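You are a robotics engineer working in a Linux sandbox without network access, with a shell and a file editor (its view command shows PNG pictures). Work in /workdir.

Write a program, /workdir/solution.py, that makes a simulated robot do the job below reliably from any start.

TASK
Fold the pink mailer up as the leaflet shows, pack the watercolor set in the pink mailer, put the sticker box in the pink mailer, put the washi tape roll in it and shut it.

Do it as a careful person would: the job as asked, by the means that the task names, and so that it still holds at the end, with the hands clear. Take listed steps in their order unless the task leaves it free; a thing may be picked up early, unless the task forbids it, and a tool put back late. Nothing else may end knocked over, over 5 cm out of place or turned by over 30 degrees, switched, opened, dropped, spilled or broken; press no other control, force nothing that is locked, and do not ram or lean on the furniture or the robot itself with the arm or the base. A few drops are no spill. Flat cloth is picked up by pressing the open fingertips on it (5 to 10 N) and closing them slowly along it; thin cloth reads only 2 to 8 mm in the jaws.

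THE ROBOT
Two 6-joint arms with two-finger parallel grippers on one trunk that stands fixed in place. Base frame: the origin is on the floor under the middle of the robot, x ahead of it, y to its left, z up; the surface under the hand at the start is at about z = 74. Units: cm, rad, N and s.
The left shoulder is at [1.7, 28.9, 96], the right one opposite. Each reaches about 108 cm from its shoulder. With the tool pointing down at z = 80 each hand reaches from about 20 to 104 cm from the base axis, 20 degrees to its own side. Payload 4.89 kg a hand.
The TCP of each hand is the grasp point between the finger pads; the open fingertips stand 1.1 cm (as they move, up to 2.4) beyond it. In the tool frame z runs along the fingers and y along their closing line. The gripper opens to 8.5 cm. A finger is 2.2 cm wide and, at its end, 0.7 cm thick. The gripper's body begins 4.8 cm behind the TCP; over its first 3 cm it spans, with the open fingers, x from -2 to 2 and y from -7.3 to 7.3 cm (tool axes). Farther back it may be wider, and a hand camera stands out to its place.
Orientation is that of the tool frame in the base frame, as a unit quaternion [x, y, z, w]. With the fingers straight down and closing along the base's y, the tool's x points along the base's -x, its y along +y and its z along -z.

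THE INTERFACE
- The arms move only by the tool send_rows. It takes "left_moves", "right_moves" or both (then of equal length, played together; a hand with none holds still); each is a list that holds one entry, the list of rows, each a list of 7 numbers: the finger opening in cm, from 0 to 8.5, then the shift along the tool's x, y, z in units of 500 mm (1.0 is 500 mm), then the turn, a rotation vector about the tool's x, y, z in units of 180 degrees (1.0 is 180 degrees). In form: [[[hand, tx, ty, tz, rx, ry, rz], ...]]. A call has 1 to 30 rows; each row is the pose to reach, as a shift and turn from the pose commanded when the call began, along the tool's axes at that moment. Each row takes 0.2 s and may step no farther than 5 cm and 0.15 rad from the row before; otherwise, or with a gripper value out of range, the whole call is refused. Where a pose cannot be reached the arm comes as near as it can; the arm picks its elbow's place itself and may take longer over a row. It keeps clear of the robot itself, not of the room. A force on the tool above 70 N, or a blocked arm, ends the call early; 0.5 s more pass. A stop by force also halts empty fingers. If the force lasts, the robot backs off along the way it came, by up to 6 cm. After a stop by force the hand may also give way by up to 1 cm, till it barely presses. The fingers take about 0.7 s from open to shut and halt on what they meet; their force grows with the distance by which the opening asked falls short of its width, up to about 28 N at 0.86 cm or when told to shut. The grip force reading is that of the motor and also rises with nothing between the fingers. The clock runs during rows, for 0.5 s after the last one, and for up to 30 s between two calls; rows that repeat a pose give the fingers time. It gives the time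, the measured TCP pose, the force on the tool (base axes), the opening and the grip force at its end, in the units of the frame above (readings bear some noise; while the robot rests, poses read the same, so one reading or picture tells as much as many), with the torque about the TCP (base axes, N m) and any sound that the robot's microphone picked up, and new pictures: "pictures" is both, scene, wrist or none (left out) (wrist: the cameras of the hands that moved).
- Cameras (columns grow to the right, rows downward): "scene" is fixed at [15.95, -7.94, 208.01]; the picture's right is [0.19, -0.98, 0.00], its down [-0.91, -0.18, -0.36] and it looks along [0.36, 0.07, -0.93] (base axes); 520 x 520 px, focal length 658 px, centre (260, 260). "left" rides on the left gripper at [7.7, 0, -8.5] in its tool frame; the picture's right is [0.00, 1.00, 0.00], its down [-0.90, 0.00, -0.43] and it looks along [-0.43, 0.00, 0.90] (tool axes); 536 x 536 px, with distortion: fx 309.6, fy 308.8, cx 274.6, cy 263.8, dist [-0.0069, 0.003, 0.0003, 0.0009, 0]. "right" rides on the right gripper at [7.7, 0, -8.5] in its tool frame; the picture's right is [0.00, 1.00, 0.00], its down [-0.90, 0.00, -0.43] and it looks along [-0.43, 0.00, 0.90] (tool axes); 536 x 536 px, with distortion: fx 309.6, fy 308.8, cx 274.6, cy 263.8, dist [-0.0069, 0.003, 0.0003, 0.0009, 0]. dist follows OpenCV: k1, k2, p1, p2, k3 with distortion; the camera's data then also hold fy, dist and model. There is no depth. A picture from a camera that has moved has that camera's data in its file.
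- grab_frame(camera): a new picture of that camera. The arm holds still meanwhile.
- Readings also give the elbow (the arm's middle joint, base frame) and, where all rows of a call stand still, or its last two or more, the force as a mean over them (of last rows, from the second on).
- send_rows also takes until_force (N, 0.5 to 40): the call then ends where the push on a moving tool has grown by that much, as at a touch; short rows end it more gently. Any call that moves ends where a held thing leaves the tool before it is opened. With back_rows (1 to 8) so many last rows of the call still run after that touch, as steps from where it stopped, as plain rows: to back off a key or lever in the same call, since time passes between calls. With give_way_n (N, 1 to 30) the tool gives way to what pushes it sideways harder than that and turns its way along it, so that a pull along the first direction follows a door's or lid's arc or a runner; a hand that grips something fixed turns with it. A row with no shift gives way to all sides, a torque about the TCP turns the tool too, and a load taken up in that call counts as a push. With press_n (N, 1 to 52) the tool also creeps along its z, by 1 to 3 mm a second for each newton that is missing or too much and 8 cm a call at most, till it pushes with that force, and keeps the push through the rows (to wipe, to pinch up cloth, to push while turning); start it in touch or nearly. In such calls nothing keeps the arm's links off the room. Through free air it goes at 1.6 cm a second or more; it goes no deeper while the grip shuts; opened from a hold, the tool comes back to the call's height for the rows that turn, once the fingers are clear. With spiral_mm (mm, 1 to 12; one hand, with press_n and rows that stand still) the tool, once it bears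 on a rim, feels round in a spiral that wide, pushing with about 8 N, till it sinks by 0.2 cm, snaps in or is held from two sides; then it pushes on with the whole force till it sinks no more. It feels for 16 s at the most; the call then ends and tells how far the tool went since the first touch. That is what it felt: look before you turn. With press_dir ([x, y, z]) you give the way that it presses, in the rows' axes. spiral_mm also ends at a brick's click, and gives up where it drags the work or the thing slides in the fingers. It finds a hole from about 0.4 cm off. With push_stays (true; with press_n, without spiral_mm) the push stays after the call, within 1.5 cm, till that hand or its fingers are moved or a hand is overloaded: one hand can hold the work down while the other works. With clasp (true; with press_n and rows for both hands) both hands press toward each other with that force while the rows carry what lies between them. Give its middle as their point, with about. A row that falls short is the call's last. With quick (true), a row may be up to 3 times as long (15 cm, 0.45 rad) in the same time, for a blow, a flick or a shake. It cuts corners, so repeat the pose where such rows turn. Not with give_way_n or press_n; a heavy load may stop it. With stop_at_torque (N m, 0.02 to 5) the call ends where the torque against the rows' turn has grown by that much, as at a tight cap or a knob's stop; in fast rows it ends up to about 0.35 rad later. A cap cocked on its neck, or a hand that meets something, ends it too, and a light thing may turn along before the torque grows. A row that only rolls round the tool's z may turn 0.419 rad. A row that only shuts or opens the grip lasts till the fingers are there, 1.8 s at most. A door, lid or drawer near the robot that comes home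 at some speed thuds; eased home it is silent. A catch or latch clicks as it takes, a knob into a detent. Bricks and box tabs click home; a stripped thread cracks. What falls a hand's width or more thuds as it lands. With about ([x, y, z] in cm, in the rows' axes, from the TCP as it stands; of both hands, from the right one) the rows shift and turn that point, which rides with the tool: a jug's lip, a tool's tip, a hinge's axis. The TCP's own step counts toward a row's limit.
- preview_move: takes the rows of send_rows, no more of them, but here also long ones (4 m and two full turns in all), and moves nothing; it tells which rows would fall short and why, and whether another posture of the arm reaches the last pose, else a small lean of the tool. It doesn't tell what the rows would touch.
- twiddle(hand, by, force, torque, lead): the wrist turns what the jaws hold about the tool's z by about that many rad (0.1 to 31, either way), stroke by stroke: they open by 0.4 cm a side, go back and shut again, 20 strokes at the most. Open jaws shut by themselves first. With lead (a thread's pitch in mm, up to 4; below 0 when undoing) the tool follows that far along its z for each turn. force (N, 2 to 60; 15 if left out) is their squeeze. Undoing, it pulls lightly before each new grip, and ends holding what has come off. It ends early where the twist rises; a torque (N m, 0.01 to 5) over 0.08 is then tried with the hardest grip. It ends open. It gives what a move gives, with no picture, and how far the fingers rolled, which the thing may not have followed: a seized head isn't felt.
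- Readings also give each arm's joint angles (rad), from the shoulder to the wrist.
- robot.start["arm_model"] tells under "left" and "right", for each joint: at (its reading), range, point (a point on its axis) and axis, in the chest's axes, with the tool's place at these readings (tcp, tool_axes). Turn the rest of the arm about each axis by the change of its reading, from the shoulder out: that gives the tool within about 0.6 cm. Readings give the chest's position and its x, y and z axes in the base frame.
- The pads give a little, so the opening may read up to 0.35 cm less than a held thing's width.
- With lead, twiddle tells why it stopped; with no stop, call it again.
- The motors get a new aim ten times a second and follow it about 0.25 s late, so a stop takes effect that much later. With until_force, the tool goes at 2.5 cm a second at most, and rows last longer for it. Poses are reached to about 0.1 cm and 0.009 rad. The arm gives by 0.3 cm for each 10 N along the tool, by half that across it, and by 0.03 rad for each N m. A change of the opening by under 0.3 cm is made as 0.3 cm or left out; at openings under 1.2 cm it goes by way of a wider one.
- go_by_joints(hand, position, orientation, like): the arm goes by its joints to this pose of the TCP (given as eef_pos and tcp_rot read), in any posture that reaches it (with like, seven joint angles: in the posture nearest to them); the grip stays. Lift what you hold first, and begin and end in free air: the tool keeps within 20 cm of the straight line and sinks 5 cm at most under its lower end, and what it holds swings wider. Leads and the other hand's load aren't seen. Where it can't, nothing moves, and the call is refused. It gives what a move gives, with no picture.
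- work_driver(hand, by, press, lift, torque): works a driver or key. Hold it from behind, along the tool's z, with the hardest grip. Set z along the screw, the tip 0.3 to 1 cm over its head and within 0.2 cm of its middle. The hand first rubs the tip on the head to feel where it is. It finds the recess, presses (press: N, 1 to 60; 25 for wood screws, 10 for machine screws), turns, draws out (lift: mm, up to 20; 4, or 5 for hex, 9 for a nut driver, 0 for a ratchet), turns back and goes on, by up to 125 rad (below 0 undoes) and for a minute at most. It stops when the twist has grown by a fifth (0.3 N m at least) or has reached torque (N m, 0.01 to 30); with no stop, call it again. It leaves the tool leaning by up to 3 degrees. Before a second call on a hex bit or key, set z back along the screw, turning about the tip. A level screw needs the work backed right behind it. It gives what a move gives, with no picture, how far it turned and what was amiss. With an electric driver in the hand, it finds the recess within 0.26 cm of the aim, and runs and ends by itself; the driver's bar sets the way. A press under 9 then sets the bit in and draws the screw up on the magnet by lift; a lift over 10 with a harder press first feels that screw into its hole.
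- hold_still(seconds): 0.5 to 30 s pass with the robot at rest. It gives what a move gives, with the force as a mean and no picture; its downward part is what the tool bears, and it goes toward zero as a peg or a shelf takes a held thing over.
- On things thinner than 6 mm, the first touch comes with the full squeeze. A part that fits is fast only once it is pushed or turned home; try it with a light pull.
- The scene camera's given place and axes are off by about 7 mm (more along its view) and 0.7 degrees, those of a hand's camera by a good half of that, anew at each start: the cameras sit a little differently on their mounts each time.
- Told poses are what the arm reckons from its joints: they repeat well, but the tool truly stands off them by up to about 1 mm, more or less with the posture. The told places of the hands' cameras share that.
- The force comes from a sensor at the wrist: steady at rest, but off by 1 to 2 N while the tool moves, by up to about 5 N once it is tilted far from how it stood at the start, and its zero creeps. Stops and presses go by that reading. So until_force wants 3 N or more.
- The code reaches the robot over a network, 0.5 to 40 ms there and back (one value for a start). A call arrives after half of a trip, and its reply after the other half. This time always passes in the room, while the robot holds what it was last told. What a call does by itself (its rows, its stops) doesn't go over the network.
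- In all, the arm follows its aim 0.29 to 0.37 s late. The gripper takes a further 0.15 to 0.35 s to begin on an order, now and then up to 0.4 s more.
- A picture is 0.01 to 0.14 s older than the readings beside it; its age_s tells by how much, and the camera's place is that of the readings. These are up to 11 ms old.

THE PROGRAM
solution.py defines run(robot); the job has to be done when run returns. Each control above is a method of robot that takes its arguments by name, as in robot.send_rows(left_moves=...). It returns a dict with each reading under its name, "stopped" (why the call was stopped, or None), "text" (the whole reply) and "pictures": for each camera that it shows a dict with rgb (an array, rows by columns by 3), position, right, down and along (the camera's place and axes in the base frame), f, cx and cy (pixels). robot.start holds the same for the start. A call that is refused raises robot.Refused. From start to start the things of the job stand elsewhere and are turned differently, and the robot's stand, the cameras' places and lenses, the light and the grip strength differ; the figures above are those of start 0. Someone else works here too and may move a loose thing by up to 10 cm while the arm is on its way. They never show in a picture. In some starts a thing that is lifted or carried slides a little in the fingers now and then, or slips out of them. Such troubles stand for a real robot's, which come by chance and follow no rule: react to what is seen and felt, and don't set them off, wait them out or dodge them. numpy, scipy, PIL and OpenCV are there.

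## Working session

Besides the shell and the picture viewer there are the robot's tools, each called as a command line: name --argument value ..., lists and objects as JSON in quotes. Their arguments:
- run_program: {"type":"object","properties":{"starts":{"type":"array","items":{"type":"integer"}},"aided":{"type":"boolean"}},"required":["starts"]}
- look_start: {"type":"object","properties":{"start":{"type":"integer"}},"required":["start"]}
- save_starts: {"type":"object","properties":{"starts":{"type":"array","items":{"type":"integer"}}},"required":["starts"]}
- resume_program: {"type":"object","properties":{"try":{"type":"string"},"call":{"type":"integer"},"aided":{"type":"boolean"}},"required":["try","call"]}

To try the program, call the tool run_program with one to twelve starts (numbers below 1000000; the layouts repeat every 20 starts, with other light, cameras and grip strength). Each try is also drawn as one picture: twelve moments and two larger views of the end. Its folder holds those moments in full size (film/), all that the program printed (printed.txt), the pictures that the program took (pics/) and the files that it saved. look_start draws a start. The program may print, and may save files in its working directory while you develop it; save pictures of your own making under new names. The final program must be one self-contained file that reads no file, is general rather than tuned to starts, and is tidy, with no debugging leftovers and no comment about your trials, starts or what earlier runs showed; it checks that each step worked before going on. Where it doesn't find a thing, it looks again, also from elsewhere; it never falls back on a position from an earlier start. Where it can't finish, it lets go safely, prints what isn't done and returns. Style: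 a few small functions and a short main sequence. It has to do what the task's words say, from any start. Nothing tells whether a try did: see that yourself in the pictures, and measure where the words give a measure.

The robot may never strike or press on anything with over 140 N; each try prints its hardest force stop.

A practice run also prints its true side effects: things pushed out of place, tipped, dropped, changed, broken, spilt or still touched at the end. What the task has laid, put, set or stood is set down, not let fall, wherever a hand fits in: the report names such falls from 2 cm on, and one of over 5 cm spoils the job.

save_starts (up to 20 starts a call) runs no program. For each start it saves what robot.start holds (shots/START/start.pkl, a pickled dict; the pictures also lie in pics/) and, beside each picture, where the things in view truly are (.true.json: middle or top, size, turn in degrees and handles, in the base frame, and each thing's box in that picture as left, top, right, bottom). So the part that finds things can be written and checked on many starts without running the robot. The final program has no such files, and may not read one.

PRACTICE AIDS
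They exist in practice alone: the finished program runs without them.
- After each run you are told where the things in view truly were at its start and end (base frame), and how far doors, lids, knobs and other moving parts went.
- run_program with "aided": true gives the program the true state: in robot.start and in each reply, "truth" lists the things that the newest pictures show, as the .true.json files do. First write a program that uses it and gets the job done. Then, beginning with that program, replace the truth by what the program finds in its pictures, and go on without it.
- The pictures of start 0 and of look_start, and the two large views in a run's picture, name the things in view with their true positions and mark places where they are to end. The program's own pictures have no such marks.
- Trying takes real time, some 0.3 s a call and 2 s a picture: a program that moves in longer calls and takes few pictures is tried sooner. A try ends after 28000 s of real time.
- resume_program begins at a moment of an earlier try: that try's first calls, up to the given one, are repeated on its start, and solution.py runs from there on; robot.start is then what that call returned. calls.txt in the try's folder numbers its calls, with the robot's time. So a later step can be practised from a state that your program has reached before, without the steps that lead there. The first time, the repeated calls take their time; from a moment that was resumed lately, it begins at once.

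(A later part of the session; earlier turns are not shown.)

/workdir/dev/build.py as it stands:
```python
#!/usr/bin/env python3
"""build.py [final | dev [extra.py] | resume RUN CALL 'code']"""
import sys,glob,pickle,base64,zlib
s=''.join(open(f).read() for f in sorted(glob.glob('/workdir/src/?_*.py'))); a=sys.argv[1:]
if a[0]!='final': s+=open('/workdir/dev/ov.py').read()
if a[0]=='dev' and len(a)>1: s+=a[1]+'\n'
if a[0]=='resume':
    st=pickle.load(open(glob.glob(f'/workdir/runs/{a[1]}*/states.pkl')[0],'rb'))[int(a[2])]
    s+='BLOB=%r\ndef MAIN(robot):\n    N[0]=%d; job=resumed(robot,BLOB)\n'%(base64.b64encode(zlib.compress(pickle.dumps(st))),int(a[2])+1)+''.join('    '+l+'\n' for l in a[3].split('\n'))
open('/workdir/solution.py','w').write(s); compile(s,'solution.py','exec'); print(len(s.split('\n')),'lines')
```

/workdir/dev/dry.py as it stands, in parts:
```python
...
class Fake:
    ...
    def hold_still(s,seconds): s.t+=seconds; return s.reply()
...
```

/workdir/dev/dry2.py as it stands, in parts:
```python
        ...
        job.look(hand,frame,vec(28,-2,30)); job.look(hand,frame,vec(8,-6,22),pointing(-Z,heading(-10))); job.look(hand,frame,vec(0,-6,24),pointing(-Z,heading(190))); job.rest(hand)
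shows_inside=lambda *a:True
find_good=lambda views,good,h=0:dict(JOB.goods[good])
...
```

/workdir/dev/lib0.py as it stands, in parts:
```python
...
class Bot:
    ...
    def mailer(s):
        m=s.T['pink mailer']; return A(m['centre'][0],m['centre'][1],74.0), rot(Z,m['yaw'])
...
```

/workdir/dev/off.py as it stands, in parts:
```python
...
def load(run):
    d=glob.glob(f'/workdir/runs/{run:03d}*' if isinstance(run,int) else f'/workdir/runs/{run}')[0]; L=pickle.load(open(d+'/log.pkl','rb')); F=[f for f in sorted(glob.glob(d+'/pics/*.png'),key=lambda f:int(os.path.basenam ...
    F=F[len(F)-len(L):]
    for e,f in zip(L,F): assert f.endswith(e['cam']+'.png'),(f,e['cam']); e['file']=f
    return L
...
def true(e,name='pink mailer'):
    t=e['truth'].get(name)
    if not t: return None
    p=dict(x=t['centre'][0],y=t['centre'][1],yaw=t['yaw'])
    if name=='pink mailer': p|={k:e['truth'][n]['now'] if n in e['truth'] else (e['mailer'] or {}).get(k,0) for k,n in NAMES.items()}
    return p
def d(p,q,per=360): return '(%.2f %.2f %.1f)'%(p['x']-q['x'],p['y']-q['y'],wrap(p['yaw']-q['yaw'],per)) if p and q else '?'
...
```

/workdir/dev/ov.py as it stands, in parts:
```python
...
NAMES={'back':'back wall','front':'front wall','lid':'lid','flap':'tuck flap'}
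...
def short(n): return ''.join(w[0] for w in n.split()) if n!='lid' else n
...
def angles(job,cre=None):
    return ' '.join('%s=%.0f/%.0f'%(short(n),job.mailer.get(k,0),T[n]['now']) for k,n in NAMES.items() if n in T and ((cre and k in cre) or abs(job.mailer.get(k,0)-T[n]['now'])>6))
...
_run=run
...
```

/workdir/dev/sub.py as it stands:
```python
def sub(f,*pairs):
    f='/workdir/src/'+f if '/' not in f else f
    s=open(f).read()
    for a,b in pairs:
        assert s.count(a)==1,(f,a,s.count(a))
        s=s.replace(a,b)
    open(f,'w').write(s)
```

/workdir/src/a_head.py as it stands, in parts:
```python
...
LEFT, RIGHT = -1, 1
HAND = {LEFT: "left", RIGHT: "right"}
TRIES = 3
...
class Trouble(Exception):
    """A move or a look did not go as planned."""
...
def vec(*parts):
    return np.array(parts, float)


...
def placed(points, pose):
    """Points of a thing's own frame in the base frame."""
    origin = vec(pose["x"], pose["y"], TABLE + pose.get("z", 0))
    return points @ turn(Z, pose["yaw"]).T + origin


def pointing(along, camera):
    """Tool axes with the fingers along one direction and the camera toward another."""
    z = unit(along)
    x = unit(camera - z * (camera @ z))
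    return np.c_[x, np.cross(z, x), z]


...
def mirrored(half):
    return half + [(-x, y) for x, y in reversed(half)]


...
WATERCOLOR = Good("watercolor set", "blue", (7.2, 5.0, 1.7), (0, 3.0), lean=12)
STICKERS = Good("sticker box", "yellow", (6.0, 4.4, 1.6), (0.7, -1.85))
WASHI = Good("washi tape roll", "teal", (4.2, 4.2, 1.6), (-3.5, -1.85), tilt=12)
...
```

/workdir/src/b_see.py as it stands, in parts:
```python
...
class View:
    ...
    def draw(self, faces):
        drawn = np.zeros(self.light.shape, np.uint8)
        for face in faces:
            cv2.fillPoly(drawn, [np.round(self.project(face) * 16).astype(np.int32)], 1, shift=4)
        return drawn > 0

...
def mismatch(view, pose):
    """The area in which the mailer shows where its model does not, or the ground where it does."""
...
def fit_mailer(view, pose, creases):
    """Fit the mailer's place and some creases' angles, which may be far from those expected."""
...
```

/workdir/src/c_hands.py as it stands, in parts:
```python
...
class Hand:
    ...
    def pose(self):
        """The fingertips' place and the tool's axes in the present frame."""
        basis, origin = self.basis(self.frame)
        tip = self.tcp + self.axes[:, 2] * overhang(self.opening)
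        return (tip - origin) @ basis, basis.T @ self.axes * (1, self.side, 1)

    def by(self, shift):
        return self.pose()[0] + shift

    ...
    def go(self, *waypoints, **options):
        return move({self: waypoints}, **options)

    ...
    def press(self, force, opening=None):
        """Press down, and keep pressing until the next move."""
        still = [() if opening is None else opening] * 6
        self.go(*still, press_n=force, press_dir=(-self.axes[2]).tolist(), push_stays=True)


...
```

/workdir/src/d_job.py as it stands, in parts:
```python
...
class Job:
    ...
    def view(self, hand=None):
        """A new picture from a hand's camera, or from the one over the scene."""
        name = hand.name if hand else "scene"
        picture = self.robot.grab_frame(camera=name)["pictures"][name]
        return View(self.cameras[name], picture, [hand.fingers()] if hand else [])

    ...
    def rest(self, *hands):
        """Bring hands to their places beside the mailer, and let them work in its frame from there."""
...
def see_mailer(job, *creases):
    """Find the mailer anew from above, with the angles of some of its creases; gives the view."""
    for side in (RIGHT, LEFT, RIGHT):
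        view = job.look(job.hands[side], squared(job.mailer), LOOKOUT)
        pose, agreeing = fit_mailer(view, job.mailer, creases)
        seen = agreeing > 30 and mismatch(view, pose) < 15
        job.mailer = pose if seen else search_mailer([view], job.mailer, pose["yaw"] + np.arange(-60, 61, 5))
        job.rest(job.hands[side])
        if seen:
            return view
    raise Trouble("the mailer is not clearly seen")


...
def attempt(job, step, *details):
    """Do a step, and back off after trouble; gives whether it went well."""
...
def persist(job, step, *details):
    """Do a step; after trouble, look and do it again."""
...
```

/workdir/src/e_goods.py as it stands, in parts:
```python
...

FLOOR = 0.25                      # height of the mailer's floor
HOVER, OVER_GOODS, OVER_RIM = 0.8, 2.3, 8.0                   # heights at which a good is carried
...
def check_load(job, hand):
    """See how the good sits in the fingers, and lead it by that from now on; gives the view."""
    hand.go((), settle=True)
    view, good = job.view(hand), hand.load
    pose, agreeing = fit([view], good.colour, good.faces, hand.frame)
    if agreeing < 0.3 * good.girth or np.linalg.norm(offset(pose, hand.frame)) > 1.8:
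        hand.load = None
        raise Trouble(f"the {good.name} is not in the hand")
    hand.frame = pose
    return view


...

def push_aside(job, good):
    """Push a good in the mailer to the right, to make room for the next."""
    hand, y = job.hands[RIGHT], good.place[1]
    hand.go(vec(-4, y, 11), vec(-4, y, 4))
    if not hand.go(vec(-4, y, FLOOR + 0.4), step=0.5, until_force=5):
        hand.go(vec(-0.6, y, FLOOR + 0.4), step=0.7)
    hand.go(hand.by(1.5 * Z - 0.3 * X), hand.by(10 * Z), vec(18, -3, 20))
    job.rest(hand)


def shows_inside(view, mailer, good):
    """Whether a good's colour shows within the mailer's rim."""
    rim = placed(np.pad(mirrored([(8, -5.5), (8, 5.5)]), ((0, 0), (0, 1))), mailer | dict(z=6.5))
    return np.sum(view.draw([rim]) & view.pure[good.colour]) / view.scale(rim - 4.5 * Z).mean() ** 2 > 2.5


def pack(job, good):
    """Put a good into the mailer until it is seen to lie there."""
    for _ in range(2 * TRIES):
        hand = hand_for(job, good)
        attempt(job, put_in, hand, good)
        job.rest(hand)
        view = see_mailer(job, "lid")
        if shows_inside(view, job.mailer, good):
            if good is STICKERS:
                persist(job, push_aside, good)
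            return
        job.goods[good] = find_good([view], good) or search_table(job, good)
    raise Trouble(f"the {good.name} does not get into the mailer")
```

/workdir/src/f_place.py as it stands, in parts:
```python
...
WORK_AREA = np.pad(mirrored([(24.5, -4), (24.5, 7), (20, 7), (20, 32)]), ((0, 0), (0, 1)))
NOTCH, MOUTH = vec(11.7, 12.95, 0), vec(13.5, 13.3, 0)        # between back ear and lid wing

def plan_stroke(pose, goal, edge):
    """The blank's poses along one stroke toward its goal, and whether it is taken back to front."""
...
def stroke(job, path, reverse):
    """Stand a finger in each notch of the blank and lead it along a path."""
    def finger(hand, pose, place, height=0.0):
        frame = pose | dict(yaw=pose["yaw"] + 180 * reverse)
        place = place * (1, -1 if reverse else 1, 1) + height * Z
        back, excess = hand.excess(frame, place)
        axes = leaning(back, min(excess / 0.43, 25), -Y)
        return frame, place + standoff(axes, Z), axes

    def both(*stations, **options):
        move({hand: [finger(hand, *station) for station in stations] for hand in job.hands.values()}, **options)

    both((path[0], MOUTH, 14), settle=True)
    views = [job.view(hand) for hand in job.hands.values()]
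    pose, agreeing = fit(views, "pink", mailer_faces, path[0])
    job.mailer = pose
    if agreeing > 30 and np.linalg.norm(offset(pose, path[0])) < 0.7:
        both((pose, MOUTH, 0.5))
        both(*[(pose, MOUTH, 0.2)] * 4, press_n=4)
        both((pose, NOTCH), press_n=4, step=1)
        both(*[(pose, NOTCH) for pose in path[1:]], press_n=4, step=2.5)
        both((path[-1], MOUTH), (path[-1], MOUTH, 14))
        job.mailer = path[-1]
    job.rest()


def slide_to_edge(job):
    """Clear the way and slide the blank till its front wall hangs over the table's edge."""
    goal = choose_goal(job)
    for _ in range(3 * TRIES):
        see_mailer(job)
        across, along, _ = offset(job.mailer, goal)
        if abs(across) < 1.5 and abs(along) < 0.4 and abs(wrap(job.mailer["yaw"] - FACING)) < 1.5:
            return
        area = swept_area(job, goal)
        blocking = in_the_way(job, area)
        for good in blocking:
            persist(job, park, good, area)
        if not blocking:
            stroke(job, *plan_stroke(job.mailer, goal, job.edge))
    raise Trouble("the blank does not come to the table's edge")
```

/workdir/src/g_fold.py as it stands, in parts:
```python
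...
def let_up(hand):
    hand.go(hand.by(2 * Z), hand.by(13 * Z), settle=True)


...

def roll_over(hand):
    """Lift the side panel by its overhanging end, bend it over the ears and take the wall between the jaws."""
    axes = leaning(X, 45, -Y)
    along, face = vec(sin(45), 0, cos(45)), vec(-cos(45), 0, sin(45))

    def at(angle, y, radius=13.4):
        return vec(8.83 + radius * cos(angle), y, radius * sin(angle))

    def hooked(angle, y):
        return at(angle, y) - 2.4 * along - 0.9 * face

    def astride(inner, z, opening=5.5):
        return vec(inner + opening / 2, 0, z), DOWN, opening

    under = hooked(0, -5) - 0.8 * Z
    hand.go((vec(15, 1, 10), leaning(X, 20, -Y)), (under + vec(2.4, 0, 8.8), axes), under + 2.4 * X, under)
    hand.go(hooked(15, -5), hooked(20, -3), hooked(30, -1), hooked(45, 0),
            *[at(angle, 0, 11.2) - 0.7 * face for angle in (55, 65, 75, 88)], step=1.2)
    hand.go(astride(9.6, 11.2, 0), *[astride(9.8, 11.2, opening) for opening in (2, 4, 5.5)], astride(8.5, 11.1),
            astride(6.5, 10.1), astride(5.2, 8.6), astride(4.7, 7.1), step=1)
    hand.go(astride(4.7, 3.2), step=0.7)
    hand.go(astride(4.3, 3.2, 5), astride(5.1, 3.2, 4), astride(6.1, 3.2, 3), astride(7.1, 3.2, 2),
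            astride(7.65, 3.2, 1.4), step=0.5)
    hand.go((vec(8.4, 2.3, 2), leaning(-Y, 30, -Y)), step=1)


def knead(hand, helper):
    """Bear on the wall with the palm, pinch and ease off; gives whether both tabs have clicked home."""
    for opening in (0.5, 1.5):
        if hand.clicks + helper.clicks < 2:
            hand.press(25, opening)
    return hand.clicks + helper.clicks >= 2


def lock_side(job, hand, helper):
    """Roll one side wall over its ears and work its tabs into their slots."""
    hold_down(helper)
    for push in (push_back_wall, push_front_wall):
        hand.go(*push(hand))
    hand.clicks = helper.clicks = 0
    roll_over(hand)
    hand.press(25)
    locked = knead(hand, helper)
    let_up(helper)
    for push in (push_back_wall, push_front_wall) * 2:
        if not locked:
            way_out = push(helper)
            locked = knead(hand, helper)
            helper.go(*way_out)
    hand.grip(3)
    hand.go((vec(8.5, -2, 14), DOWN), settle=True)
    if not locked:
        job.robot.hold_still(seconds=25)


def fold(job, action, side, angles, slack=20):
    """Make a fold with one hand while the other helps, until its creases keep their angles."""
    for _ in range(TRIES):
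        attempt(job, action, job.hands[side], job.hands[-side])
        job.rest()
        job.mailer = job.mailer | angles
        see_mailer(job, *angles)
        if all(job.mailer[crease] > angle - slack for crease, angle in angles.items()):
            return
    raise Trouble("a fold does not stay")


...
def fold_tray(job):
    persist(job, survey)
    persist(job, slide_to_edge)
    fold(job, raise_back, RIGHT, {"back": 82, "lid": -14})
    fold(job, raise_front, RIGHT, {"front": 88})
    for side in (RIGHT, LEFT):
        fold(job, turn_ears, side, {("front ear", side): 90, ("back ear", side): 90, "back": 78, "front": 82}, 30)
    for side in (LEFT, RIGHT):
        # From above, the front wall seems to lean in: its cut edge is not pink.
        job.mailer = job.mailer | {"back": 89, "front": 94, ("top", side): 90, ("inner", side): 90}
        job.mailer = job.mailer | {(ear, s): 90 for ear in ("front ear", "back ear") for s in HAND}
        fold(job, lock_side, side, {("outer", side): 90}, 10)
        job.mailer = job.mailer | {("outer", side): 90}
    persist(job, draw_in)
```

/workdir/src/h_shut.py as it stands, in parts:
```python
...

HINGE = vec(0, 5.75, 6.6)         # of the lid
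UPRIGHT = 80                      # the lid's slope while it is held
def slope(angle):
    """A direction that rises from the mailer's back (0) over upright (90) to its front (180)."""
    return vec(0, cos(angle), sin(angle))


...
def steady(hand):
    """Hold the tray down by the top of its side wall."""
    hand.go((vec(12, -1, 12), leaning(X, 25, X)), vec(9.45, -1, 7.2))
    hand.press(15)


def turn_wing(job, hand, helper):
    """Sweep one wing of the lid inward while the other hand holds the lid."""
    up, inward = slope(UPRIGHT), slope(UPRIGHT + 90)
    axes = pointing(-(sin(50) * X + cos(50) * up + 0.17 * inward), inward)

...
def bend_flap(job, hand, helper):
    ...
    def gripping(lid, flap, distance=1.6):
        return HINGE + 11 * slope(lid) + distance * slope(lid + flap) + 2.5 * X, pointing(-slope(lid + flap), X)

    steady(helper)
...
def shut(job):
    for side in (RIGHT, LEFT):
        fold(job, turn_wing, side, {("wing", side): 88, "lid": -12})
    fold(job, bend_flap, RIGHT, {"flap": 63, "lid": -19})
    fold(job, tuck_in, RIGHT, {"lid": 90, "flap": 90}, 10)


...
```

```bash
cd /workdir/dev; cat sub.py; python3 - <<'E'
exec(open('sub.py').read())
sub('g_fold.py',
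('''def knead(hand, helper):
    """Bear on the wall with the palm, pinch and ease off; gives whether both tabs have clicked home."""
    for opening in (0.5, 1.5):
        if hand.clicks + helper.clicks < 2:
            hand.press(25, opening)
    return hand.clicks + helper.clicks >= 2
''','''def knead(hand, helper):
    """Pinch the tabs over their slots, bear on the wall and ease the grip; gives whether both clicked home."""
    for force, opening in ((5, 0), (25, 0), (25, 1.5)):
        hand.press(force, opening)
    return hand.clicks + helper.clicks >= 2
'''),
('''    hand.clicks = helper.clicks = 0
    roll_over(hand)
    hand.press(25)
''','''    roll_over(hand)
'''),
('''    if not locked:
        job.robot.hold_still(seconds=25)
''','''    if not locked:
        raise Trouble("the tabs do not click home")
'''),
('''def fold(job, action, side, angles, slack=20):
    """Make a fold with one hand while the other helps, until its creases keep their angles."""
    for _ in range(TRIES):
        attempt(job, action, job.hands[side], job.hands[-side])
''','''def fold(job, action, side, angles, slack=20, felt=False):
    """Make a fold with one hand while the other helps, until it is seen (and, if asked, felt) to stay."""
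    for _ in range(TRIES):
        went_well = attempt(job, action, job.hands[side], job.hands[-side])
'''),
('''        if all(job.mailer[crease] > angle - slack''','''        if (went_well or not felt) and all(job.mailer[crease] > angle - slack'''),
('''    for side in (LEFT, RIGHT):
        # From above, the front wall seems to lean in: its cut edge is not pink.
        job.mailer = job.mailer | {"back": 89, "front": 94, ("top", side): 90, ("inner", side): 90}
        job.mailer = job.mailer | {(ear, s): 90 for ear in ("front ear", "back ear") for s in HAND}
        fold(job, lock_side, side, {("outer", side): 90}, 10)
''','''    job.mailer = job.mailer | {(ear, side): 90 for ear in ("front ear", "back ear") for side in HAND}
    for side, front in ((LEFT, 91), (RIGHT, 93.5)):     # the wall seems to lean in, as its cut edge is not pink
        job.hands[LEFT].clicks = job.hands[RIGHT].clicks = 0
        job.mailer = job.mailer | {"front": front, ("top", side): 90, ("inner", side): 90}
        fold(job, lock_side, side, {("outer", side): 90, "back": 88}, 12, felt=True)
'''))
sub('h_shut.py',
('''        return HINGE + 11 * slope(lid) + distance * slope(lid + flap) + 2.5 * X, pointing(-slope(lid + flap), X)
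''','''        axes = pointing(-slope(lid + flap) - 0.4 * flap / 128 * X, X)       # keeps the wrist off the tray
        return HINGE + 11 * slope(lid) + distance * slope(lid + flap) + 2.5 * X, axes
'''),
('''    hand.press(15)
    hand.press(15)
    for each in (hand, helper):
        let_up(each)
''','''    hand.press(15)
    hand.press(15)
    if hand.pose()[0][2] > HINGE[2] + 0.2:
        raise Trouble("the lid does not go down")
    for each in (hand, helper):
        let_up(each)
'''),
('''{"lid": 90, "flap": 90}, 10)''','''{"lid": 90, "flap": 90}, 15, felt=True)'''))
sub('d_job.py',
('''    for side in (RIGHT, LEFT, RIGHT):
''','''    for side, allowed in ((RIGHT, 15), (LEFT, 20), (RIGHT, 30)):
'''),
('mismatch(view, pose) < 15','mismatch(view, pose) < allowed'))
sub('f_place.py',
('NOTCH, MOUTH = vec(11.7, 12.95, 0), vec(13.5, 13.3, 0) ','NOTCH, MOUTH = vec(11.7, 12.95, 0), vec(12.5, 13.1, 0) '),
('press_n=4, step=1)','press_n=4, step=0.3)'),
('for _ in range(3 * TRIES):','for _ in range(4 * TRIES):'),
('            stroke(job, *plan_stroke(job.mailer, goal, job.edge))','            attempt(job, stroke, *plan_stroke(job.mailer, goal, job.edge))'))
sub('e_goods.py',
('''        hand.load = None
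        raise Trouble(f"the {good.name} is not in the hand")''','''        raise Trouble(f"the {good.name} is not well in the hand")'''),
('''def push_aside(job, good):
    """Push a good in the mailer to the right, to make room for the next."""
    hand, y = job.hands[RIGHT], good.place[1]
    hand.go(vec(-4, y, 11), vec(-4, y, 4))
    if not hand.go(vec(-4, y, FLOOR + 0.4), step=0.5, until_force=5):
        hand.go(vec(-0.6, y, FLOOR + 0.4), step=0.7)
    hand.go(hand.by(1.5 * Z - 0.3 * X), hand.by(10 * Z), vec(18, -3, 20))
    job.rest(hand)


def shows_inside(view, mailer, good):
    """Whether a good's colour shows within the mailer's rim."""
    rim = placed(np.pad(mirrored([(8, -5.5), (8, 5.5)]), ((0, 0), (0, 1))), mailer | dict(z=6.5))
    return np.sum(view.draw([rim]) & view.pure[good.colour]) / view.scale(rim - 4.5 * Z).mean() ** 2 > 2.5
''','''def showing(view, mailer, good, right, height):
    """The area of a good's colour within a level window over the mailer's floor, from its left wall on."""
    window = placed(vec([-8, -5.5, height], [right, -5.5, height], [right, 5.5, height], [-8, 5.5, height]), mailer)
    scale = view.scale(placed(2 * Z, mailer))
    return np.sum(view.draw([window]) & view.pure[good.colour]) / scale ** 2


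def push_aside(job, good):
    """Push a good in the mailer into its right half, to make room for the next."""
    hand, y = job.hands[RIGHT], good.place[1]
    hand.go(vec(-4, y, 11), vec(-4, y, 4))
    hand.go(vec(-4, y, FLOOR + 0.4), step=0.5, until_force=5)
    if hand.pose()[0][2] < good.size[2]:
        hand.go(vec(-0.6, y, FLOOR + 0.4), step=0.7)
    hand.go(hand.by(1.5 * Z - 0.3 * X), hand.by(10 * Z), vec(18, -3, 20))
    if showing(see_mailer(job), job.mailer, good, 0, FLOOR + good.size[2]) > 1.5:
        raise Trouble(f"the {good.name} is still in the way")
'''),
('''        if shows_inside(view, job.mailer, good):
            if good is STICKERS:
                persist(job, push_aside, good)
''','''        if showing(view, job.mailer, good, 8, RIM) > 2.5:
            if good is STICKERS:
                any(attempt(job, push_aside, good) for _ in range(TRIES))
'''),
('FLOOR = 0.25                      # height of the mailer\'s floor','FLOOR, RIM = 0.25, 6.6            # heights of the mailer\'s floor and of its walls'))
sub('h_shut.py',('HINGE = vec(0, 5.75, 6.6) ','HINGE = vec(0, 5.75, RIM) '),('> HINGE[2] + 0.2','> RIM + 0.2'))
s=open('dry2.py').read().replace('shows_inside=lambda *a:True','showing=lambda v,m,g,r,h:r\nknead=lambda h,g,k=knead:k(h,g) or True'); open('dry2.py','w').write(s)
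E
for a in "17 all 6" "17 all -6" "8 all 6" "8 all -6"; do python3 dry2.py $a 2>&1 | grep -v -E "turn_ears|set_down|cups" | cut -c1-260; done
python3 - <<'E'
exec(open('/workdir/dev/off.py').read())
for s in (42,45,49,54,55,57,58):
    L=load(f'039_start{s}'); E=[e for e in L if e['where']=='see_mailer<pack']
    print(s,[['%.1f'%showing(view(e),true(e),g,*a) for g,a in ((WATERCOLOR,(8,RIM)),(STICKERS,(8,RIM)),(WASHI,(8,RIM)),(STICKERS,(0,1.85)))] for e in E])
E
```

```text
def sub(f,*pairs):
    f='/workdir/src/'+f if '/' not in f else f
    s=open(f).read()
    for a,b in pairs:
        assert s.count(a)==1,(f,a,s.count(a))
        s=s.replace(a,b)
    open(f,'w').write(s)
== layout 17
trouble: the lid does not go down
trouble: the lid does not go down
trouble: the lid does not go down
Traceback (most recent call last):
  File "/workdir/dev/dry2.py", line 30, in <module>
    fold_tray(JOB); [pack(JOB,g) for g in GOODS]; shut(JOB)
                                                  ~~~~^^^^^
  File "prog", line 1188, in shut
  File "prog", line 1065, in fold
Trouble: a fold does not stay
== layout 17
trouble: the lid does not go down
trouble: the lid does not go down
trouble: the lid does not go down
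Traceback (most recent call last):
  File "/workdir/dev/dry2.py", line 30, in <module>
    fold_tray(JOB); [pack(JOB,g) for g in GOODS]; shut(JOB)
                                                  ~~~~^^^^^
  File "prog", line 1188, in shut
  File "prog", line 1065, in fold
Trouble: a fold does not stay
== layout 8
trouble: the lid does not go down
trouble: the lid does not go down
trouble: the lid does not go down
Traceback (most recent call last):
  File "/workdir/dev/dry2.py", line 30, in <module>
    fold_tray(JOB); [pack(JOB,g) for g in GOODS]; shut(JOB)
                                                  ~~~~^^^^^
  File "prog", line 1188, in shut
  File "prog", line 1065, in fold
Trouble: a fold does not stay
== layout 8
trouble: the lid does not go down
trouble: the lid does not go down
trouble: the lid does not go down
Traceback (most recent call last):
  File "/workdir/dev/dry2.py", line 30, in <module>
    fold_tray(JOB); [pack(JOB,g) for g in GOODS]; shut(JOB)
                                                  ~~~~^^^^^
  File "prog", line 1188, in shut
  File "prog", line 1065, in fold
Trouble: a fold does not stay
42 [['21.8', '0.7', '0.5', '0.0'], ['21.2', '26.0', '0.5', '9.3'], ['22.4', '28.4', '10.1', '0.0']]
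45 [['21.1', '0.5', '0.4', '0.0'], ['19.9', '23.6', '0.5', '8.2'], ['21.2', '27.3', '9.9', '0.0']]
49 [['19.8', '0.6', '0.5', '0.6'], ['19.4', '27.3', '0.5', '11.3'], ['19.5', '24.5', '10.7', '8.6']]
54 [['18.9', '0.8', '0.5', '0.8'], ['18.7', '29.3', '0.5', '12.5'], ['19.2', '30.1', '11.1', '0.7']]
55 [['22.5', '0.6', '0.5', '0.6'], ['21.8', '27.6', '0.5', '11.3'], ['21.9', '29.0', '0.5', '0.7'], ['22.6', '29.4', '10.7', '0.6']]
57 [['21.0', '0.7', '0.6', '0.7'], ['20.6', '29.0', '0.6', '12.7'], ['21.1', '30.1', '11.2', '0.8']]
58 [['21.6', '0.6', '0.5', '0.6'], ['21.2', '29.0', '0.6', '12.3'], ['21.8', '29.6', '10.8', '0.6']]
```

```bash
cd /workdir/dev; python3 - <<'E'
exec(open('/workdir/dev/off.py').read())
for s in (42,45,49,54,55,57,58):
    L=load(f'039_start{s}'); e=[e for e in L if e['where']=='see_mailer<fold'][-1]; v=view(e); t=true(e); out=[]
    for ch in ({},{'front':90},{'front':88}):
        p,a=fit_mailer(v,e['mailer']|ch,['lid','flap']+list(ch)*(ch.get('front')==88)); out.append('%s mm%.0f lid%.0f flap%.0f f%.0f'%(d(p,t),mismatch(v,p),p['lid'],p['flap'],p['front']))
    print(s,'front %.1f'%t['front'],*out,sep=' | ')
E
```

```text
42 | front 94.0 | (-0.13 -0.09 -0.3) mm10 lid92 flap82 f94 | (0.06 -0.06 -0.3) mm10 lid90 flap90 f90 | (-0.14 -0.09 -0.3) mm10 lid93 flap81 f94
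45 | front 94.0 | (-0.21 -0.13 0.1) mm10 lid93 flap81 f94 | (-0.02 -0.13 -0.3) mm10 lid90 flap90 f90 | (-0.23 -0.14 -0.0) mm10 lid95 flap80 f98
49 | front 94.0 | (-0.18 -0.01 0.2) mm10 lid92 flap81 f94 | (-0.01 0.01 0.1) mm10 lid90 flap90 f90 | (-0.20 -0.01 0.1) mm10 lid93 flap81 f98
54 | front 94.0 | (-0.20 -0.06 0.2) mm9 lid91 flap81 f94 | (-0.05 -0.04 0.1) mm9 lid90 flap90 f90 | (-0.25 -0.06 0.2) mm9 lid94 flap78 f95
55 | front 94.0 | (-0.11 -0.09 -0.4) mm10 lid92 flap80 f94 | (0.07 -0.08 -0.5) mm10 lid90 flap90 f90 | (-0.12 -0.09 -0.5) mm10 lid93 flap80 f94
57 | front 94.0 | (-0.10 -0.03 0.3) mm10 lid93 flap80 f94 | (0.09 -0.04 0.4) mm10 lid90 flap90 f90 | (-0.11 -0.04 0.3) mm10 lid93 flap80 f94
58 | front 94.0 | (-0.10 -0.01 -0.5) mm11 lid92 flap82 f94 | (0.09 0.00 -0.7) mm11 lid90 flap90 f90 | (-0.06 -0.00 -0.4) mm11 lid90 flap84 f93
```

```bash
cd /workdir/dev; python3 - <<'E'
exec(open('sub.py').read())
sub('h_shut.py',('''    fold(job, tuck_in''','''    job.mailer = job.mailer | {"front": 90}
    fold(job, tuck_in'''))
sub('e_goods.py',('FLOOR + good.size[2]) > 1.5','FLOOR + good.size[2]) > 2.5'))
E
cat > t2.txt <<'E'
def MAIN(robot):
    _run(robot)
    print('final',*['%s=%.0f'%(short(n),T[n]['now']) for n in NAMES.values() if n in T and abs(T[n]['now']-90)>3 or n=='lid'])
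E
./build.py dev "$(cat t2.txt)"
```

```text
1292 lines
```

run_program --starts '[46,48,55,57,43,51,56,60,61,64,67,73]' --aided true

```text
start 46: the program ran to its end; ended at 844 s after 384 calls; force stops 1, the hardest at 70 N; side effects: none; picture: runs/041_start46/film.png
truly, at the start (base frame, cm): pink mailer middle [59.2, -10.8, 74.1], turned 134.0 degrees; watercolor set middle [70.1, 12.2, 74.8], turned 26.0 degrees; pink mailer inside top [58.9, -11.1, 74.3], turned 134.0 degrees; sticker box middle [80.5, -39.0, 74.8], turned -121.0 degrees; washi tape roll middle [49.5, -51.4, 74.8], turned -149.0 degrees; pink mailer right front ear middle [57.8, 3.2, 74.1], turned to -0.0 degrees (shut 90.0, open 0.0); pink mailer right wall top middle [48.3, 0.4, 74.1], turned to 0.0 degrees (shut 90.0, open 0.0); pink mailer right outer wall middle [50.8, -2.2, 74.1], turned to -0.0 degrees (shut 90.0, open 0.0); pink mailer right inner wall middle [45.8, 2.9, 74.1], turned to 0.0 degrees (shut 90.0, open 0.0); pink mailer tuck flap middle [40.6, -29.0, 74.1], turned to -0.0 degrees (shut 90.0, open 0.0); pink mailer front wall middle [65.6, -4.6, 74.1], turned to 0.0 degrees (shut 90.0, open 0.0); pink mailer left lid wing middle [53.6, -30.4, 74.1], turned to 0.0 degrees (shut 90.0, open 0.0); pink mailer right back ear middle [45.2, -9.1, 74.1], turned to 0.0 degrees (shut 90.0, open 0.0); pink mailer lid middle [46.6, -23.1, 74.1], turned to -0.0 degrees (shut 90.0, open 0.0); cup lid middle [56.2, 29.0, 75.1], turned 90.0 degrees; pink mailer back wall middle [52.8, -17.1, 74.1], turned to -0.0 degrees (shut 90.0, open 0.0)
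truly, at the end (base frame, cm): pink mailer middle [54.5, 0.3, 74.1], turned -92.0 degrees; watercolor set middle [57.3, 0.3, 75.1], turned 89.0 degrees; pink mailer inside top [54.9, 0.3, 74.3], turned -92.0 degrees; pink mailer left wall top middle [54.7, 8.8, 80.7], turned to 88.8 degrees (shut 90.0, open 0.0); pink mailer right wall top middle [54.3, -8.2, 80.7], turned to 88.9 degrees (shut 90.0, open 0.0); cup lid middle [56.2, 29.0, 75.1], turned 90.0 degrees; cup lid middle [48.0, 29.0, 75.1], turned 90.0 degrees; cup lid middle [64.4, 29.0, 75.1], turned 90.0 degrees; poaching cup middle [56.2, 37.5, 75.8], turned -90.0 degrees; pink mailer left outer wall middle [54.7, 9.2, 77.4], turned to 89.6 degrees (shut 90.0, open 0.0); pink mailer right outer wall middle [54.3, -8.5, 77.4], turned to 89.6 degrees (shut 90.0, open 0.0); pink mailer left lid wing middle [54.8, 8.0, 78.0], turned to 91.2 degrees (shut 90.0, open 0.0); pink mailer right lid wing middle [54.4, -7.4, 78.0], turned to 90.7 degrees (shut 90.0, open 0.0); pink mailer left inner wall middle [54.7, 8.5, 77.5], turned to 90.6 degrees (shut 90.0, open 0.0); pink mailer right inner wall middle [54.3, -7.8, 77.5], turned to 90.4 degrees (shut 90.0, open 0.0); poaching cup middle [48.0, 37.5, 75.8], turned -90.0 degrees
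truly, parts that move: pink mailer right front ear turns from 90 (shut) to 0 (open) degrees: -0 at the start, -27.9 to 160.8 on the way, 89.5 at the end; pink mailer right wall top turns from 90 (shut) to 0 (open) degrees: 0 at the start, 0 to 99.2 on the way, 88.9 at the end; pink mailer right outer wall turns from 90 (shut) to 0 (open) degrees: -0 at the start, -0 to 90.4 on the way, 89.6 at the end; pink mailer right inner wall turns from 90 (shut) to 0 (open) degrees: 0 at the start, 0 to 109.8 on the way, 90.4 at the end; pink mailer tuck flap turns from 90 (shut) to 0 (open) degrees: -0 at the start, -0 to 122.1 on the way, 88.2 at the end; pink mailer front wall turns from 90 (shut) to 0 (open) degrees: 0 at the start, -0.6 to 146.7 on the way, 89.4 at the end; pink mailer left lid wing turns from 90 (shut) to 0 (open) degrees: 0 at the start, 0 to 157.7 on the way, 91.2 at the end; pink mailer right back ear turns from 90 (shut) to 0 (open) degrees: 0 at the start, -15.2 to 157.3 on the way, 89.5 at the end
 24 survey edge 39.58 (-0.10 -0.08 0.2) (-0.18 0.05 1.2) (0.03 -0.04 0.1) (0.04 -0.00 0.0)
    goal y 0 ['water']
   stop stopped in row 8 (right hand): the force on the tool passed its limit at 70 N (the readings are from after the call 67 stroke<slide_to_edge
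trouble: stopped in row 8 (right hand): the force on the tool passed its limit at 70 N (the readings are from after the stop); the commanded pose is now the measured one
trouble: the watercolor set slipped from the fingers
    packed water [-0.   2.9  1.1] yaw 0 tilt 0
    load stick (-0.15 0.15 -0.0) dz 0.10 tilt 0 w 6.00 f 6
    load stick (-0.24 0.04 -0.3) dz 0.10 tilt 0 w 6.00 f 6
    packed stick [ 3.8 -1.9  1.1] yaw 1 tilt 0
    load washi (-0.22 0.05 0.0) dz 0.00 tilt 0 w 4.27 f 19
    packed water [-0.   3.   1.1] yaw 0 tilt 0
    packed stick [ 3.8 -1.9  1.1] yaw 1 tilt 0
    packed washi [-3.5 -1.7  1.1] yaw -60 tilt 0
final lid=91
end t844 calls 384 real 5348 17:32

start 48: the program ran to its end; ended at 652 s after 280 calls; force stops 0; side effects: none; picture: runs/041_start48/film.png
truly, at the start (base frame, cm): pink mailer middle [74.4, 0.1, 74.1], turned -109.0 degrees; watercolor set middle [72.7, 34.5, 74.8], turned 46.0 degrees; pink mailer inside top [74.8, 0.0, 74.3], turned -109.0 degrees; sticker box middle [89.7, -25.7, 74.8], turned 166.0 degrees; washi tape roll middle [77.1, -23.9, 74.8], turned 180.0 degrees; pink mailer left front ear middle [69.7, 13.4, 74.1], turned to -0.0 degrees (shut 90.0, open 0.0); pink mailer front wall middle [66.1, 3.0, 74.1], turned to 0.0 degrees (shut 90.0, open 0.0); pink mailer right inner wall middle [68.3, -18.0, 74.1], turned to 0.0 degrees (shut 90.0, open 0.0); pink mailer right wall top middle [69.4, -14.7, 74.1], turned to 0.0 degrees (shut 90.0, open 0.0); pink mailer right outer wall middle [70.5, -11.3, 74.1], turned to -0.0 degrees (shut 90.0, open 0.0); pink mailer left outer wall middle [78.3, 11.6, 74.1], turned to -0.0 degrees (shut 90.0, open 0.0); pink mailer right front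 ear middle [62.6, -7.4, 74.1], turned to -0.0 degrees (shut 90.0, open 0.0); cup lid middle [63.0, 44.0, 75.1], turned 90.0 degrees; pink mailer left wall top middle [79.5, 15.0, 74.1], turned to 0.0 degrees (shut 90.0, open 0.0); pink mailer left inner wall middle [80.6, 18.3, 74.1], turned to 0.0 degrees (shut 90.0, open 0.0); pink mailer right back ear middle [79.2, -13.1, 74.1], turned to 0.0 degrees (shut 90.0, open 0.0)
truly, at the end (base frame, cm): pink mailer middle [62.9, -0.3, 74.1], turned -89.0 degrees; watercolor set middle [65.8, -0.3, 75.1], turned 91.0 degrees; pink mailer inside top [63.3, -0.3, 74.3], turned -89.0 degrees; washi tape roll middle [60.7, 3.1, 75.1], turned -180.0 degrees; pink mailer left wall top middle [62.8, 8.2, 80.7], turned to 88.6 degrees (shut 90.0, open 0.0); pink mailer right wall top middle [63.0, -8.9, 80.7], turned to 88.7 degrees (shut 90.0, open 0.0); pink mailer left outer wall middle [62.8, 8.5, 77.4], turned to 89.6 degrees (shut 90.0, open 0.0); pink mailer right outer wall middle [63.0, -9.2, 77.4], turned to 89.6 degrees (shut 90.0, open 0.0); pink mailer left lid wing middle [62.9, 7.3, 78.0], turned to 90.5 degrees (shut 90.0, open 0.0); pink mailer right lid wing middle [63.1, -8.0, 78.0], turned to 90.7 degrees (shut 90.0, open 0.0); pink mailer left inner wall middle [62.8, 7.8, 77.5], turned to 90.7 degrees (shut 90.0, open 0.0); pink mailer right inner wall middle [63.0, -8.5, 77.5], turned to 90.7 degrees (shut 90.0, open 0.0); pink mailer lid middle [62.9, -0.3, 80.4], turned to 91.4 degrees (shut 90.0, open 0.0); cup lid middle [71.2, 44.0, 75.1], turned 90.0 degrees; pink mailer back wall middle [68.5, -0.2, 77.4], turned to 90.9 degrees (shut 90.0, open 0.0); pink mailer front wall middle [57.2, -0.4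, 77.4], turned to 89.4 degrees (shut 90.0, open 0.0)
truly, parts that move: pink mailer left front ear turns from 90 (shut) to 0 (open) degrees: -0 at the start, -26.6 to 159.3 on the way, 89.5 at the end; pink mailer front wall turns from 90 (shut) to 0 (open) degrees: 0 at the start, -0.8 to 146 on the way, 89.4 at the end; pink mailer right inner wall turns from 90 (shut) to 0 (open) degrees: 0 at the start, 0 to 109.6 on the way, 90.7 at the end; pink mailer right wall top turns from 90 (shut) to 0 (open) degrees: 0 at the start, 0 to 99.1 on the way, 88.7 at the end; pink mailer right outer wall turns from 90 (shut) to 0 (open) degrees: -0 at the start, -0 to 90.4 on the way, 89.6 at the end; pink mailer left outer wall turns from 90 (shut) to 0 (open) degrees: -0 at the start, -0 to 90.4 on the way, 89.6 at the end; pink mailer right front ear turns from 90 (shut) to 0 (open) degrees: -0 at the start, -26.6 to 157.9 on the way, 89.5 at the end; pink mailer left wall top turns from 90 (shut) to 0 (open) degrees: 0 at the start, 0 to 89.9 on the way, 88.6 at the end
 16 survey edge 54.78 (0.10 -0.05 0.1) (0.15 -0.13 -0.1) (0.02 0.09 -0.7) (0.05 -0.13 0.0)
    goal y 0 []
    packed water [0.  2.9 1.1] yaw 1 tilt 0
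    packed stick [ 3.8 -1.9  1.1] yaw -1 tilt 0
    load washi (0.28 -0.02 0.2) dz -0.10 tilt 0 w 4.26 f 19
    packed water [0.  2.9 1.1] yaw 1 tilt 0
    packed stick [ 3.8 -1.9  1.1] yaw -1 tilt 0
    packed washi [-3.5 -2.   1.1] yaw -90 tilt 0
final lid=91
end t652 calls 280 real 3990 17:33

start 55: the program ran to its end; ended at 186 s after 118 calls; force stops 2, the hardest at 70 N; side effects: none; picture: runs/041_start55/film.png
truly, at the start (base frame, cm): pink mailer middle [61.7, -9.4, 74.1], turned 61.0 degrees; watercolor set middle [56.9, 21.4, 74.8], turned -118.0 degrees; pink mailer inside top [61.4, -9.2, 74.3], turned 61.0 degrees; sticker box middle [74.6, -34.4, 74.8], turned -120.0 degrees; washi tape roll middle [56.0, -36.9, 74.8], turned 115.0 degrees; pink mailer left inner wall middle [52.4, -26.2, 74.1], turned to 0.0 degrees (shut 90.0, open 0.0); pink mailer left wall top middle [54.1, -23.1, 74.1], turned to 0.0 degrees (shut 90.0, open 0.0); pink mailer left front ear middle [64.0, -23.2, 74.1], turned to -0.0 degrees (shut 90.0, open 0.0); pink mailer left outer wall middle [55.8, -20.0, 74.1], turned to -0.0 degrees (shut 90.0, open 0.0); pink mailer right lid wing middle [51.1, 8.0, 74.1], turned to 0.0 degrees (shut 90.0, open 0.0); pink mailer left back ear middle [48.7, -14.8, 74.1], turned to 0.0 degrees (shut 90.0, open 0.0); pink mailer right back ear middle [59.4, 4.5, 74.1], turned to 0.0 degrees (shut 90.0, open 0.0); pink mailer front wall middle [69.5, -13.7, 74.1], turned to 0.0 degrees (shut 90.0, open 0.0); pink mailer lid middle [46.3, -0.8, 74.1], turned to -0.0 degrees (shut 90.0, open 0.0); pink mailer right wall top middle [69.3, 4.4, 74.1], turned to 0.0 degrees (shut 90.0, open 0.0); pink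 mailer right outer wall middle [67.6, 1.2, 74.1], turned to -0.0 degrees (shut 90.0, open 0.0)
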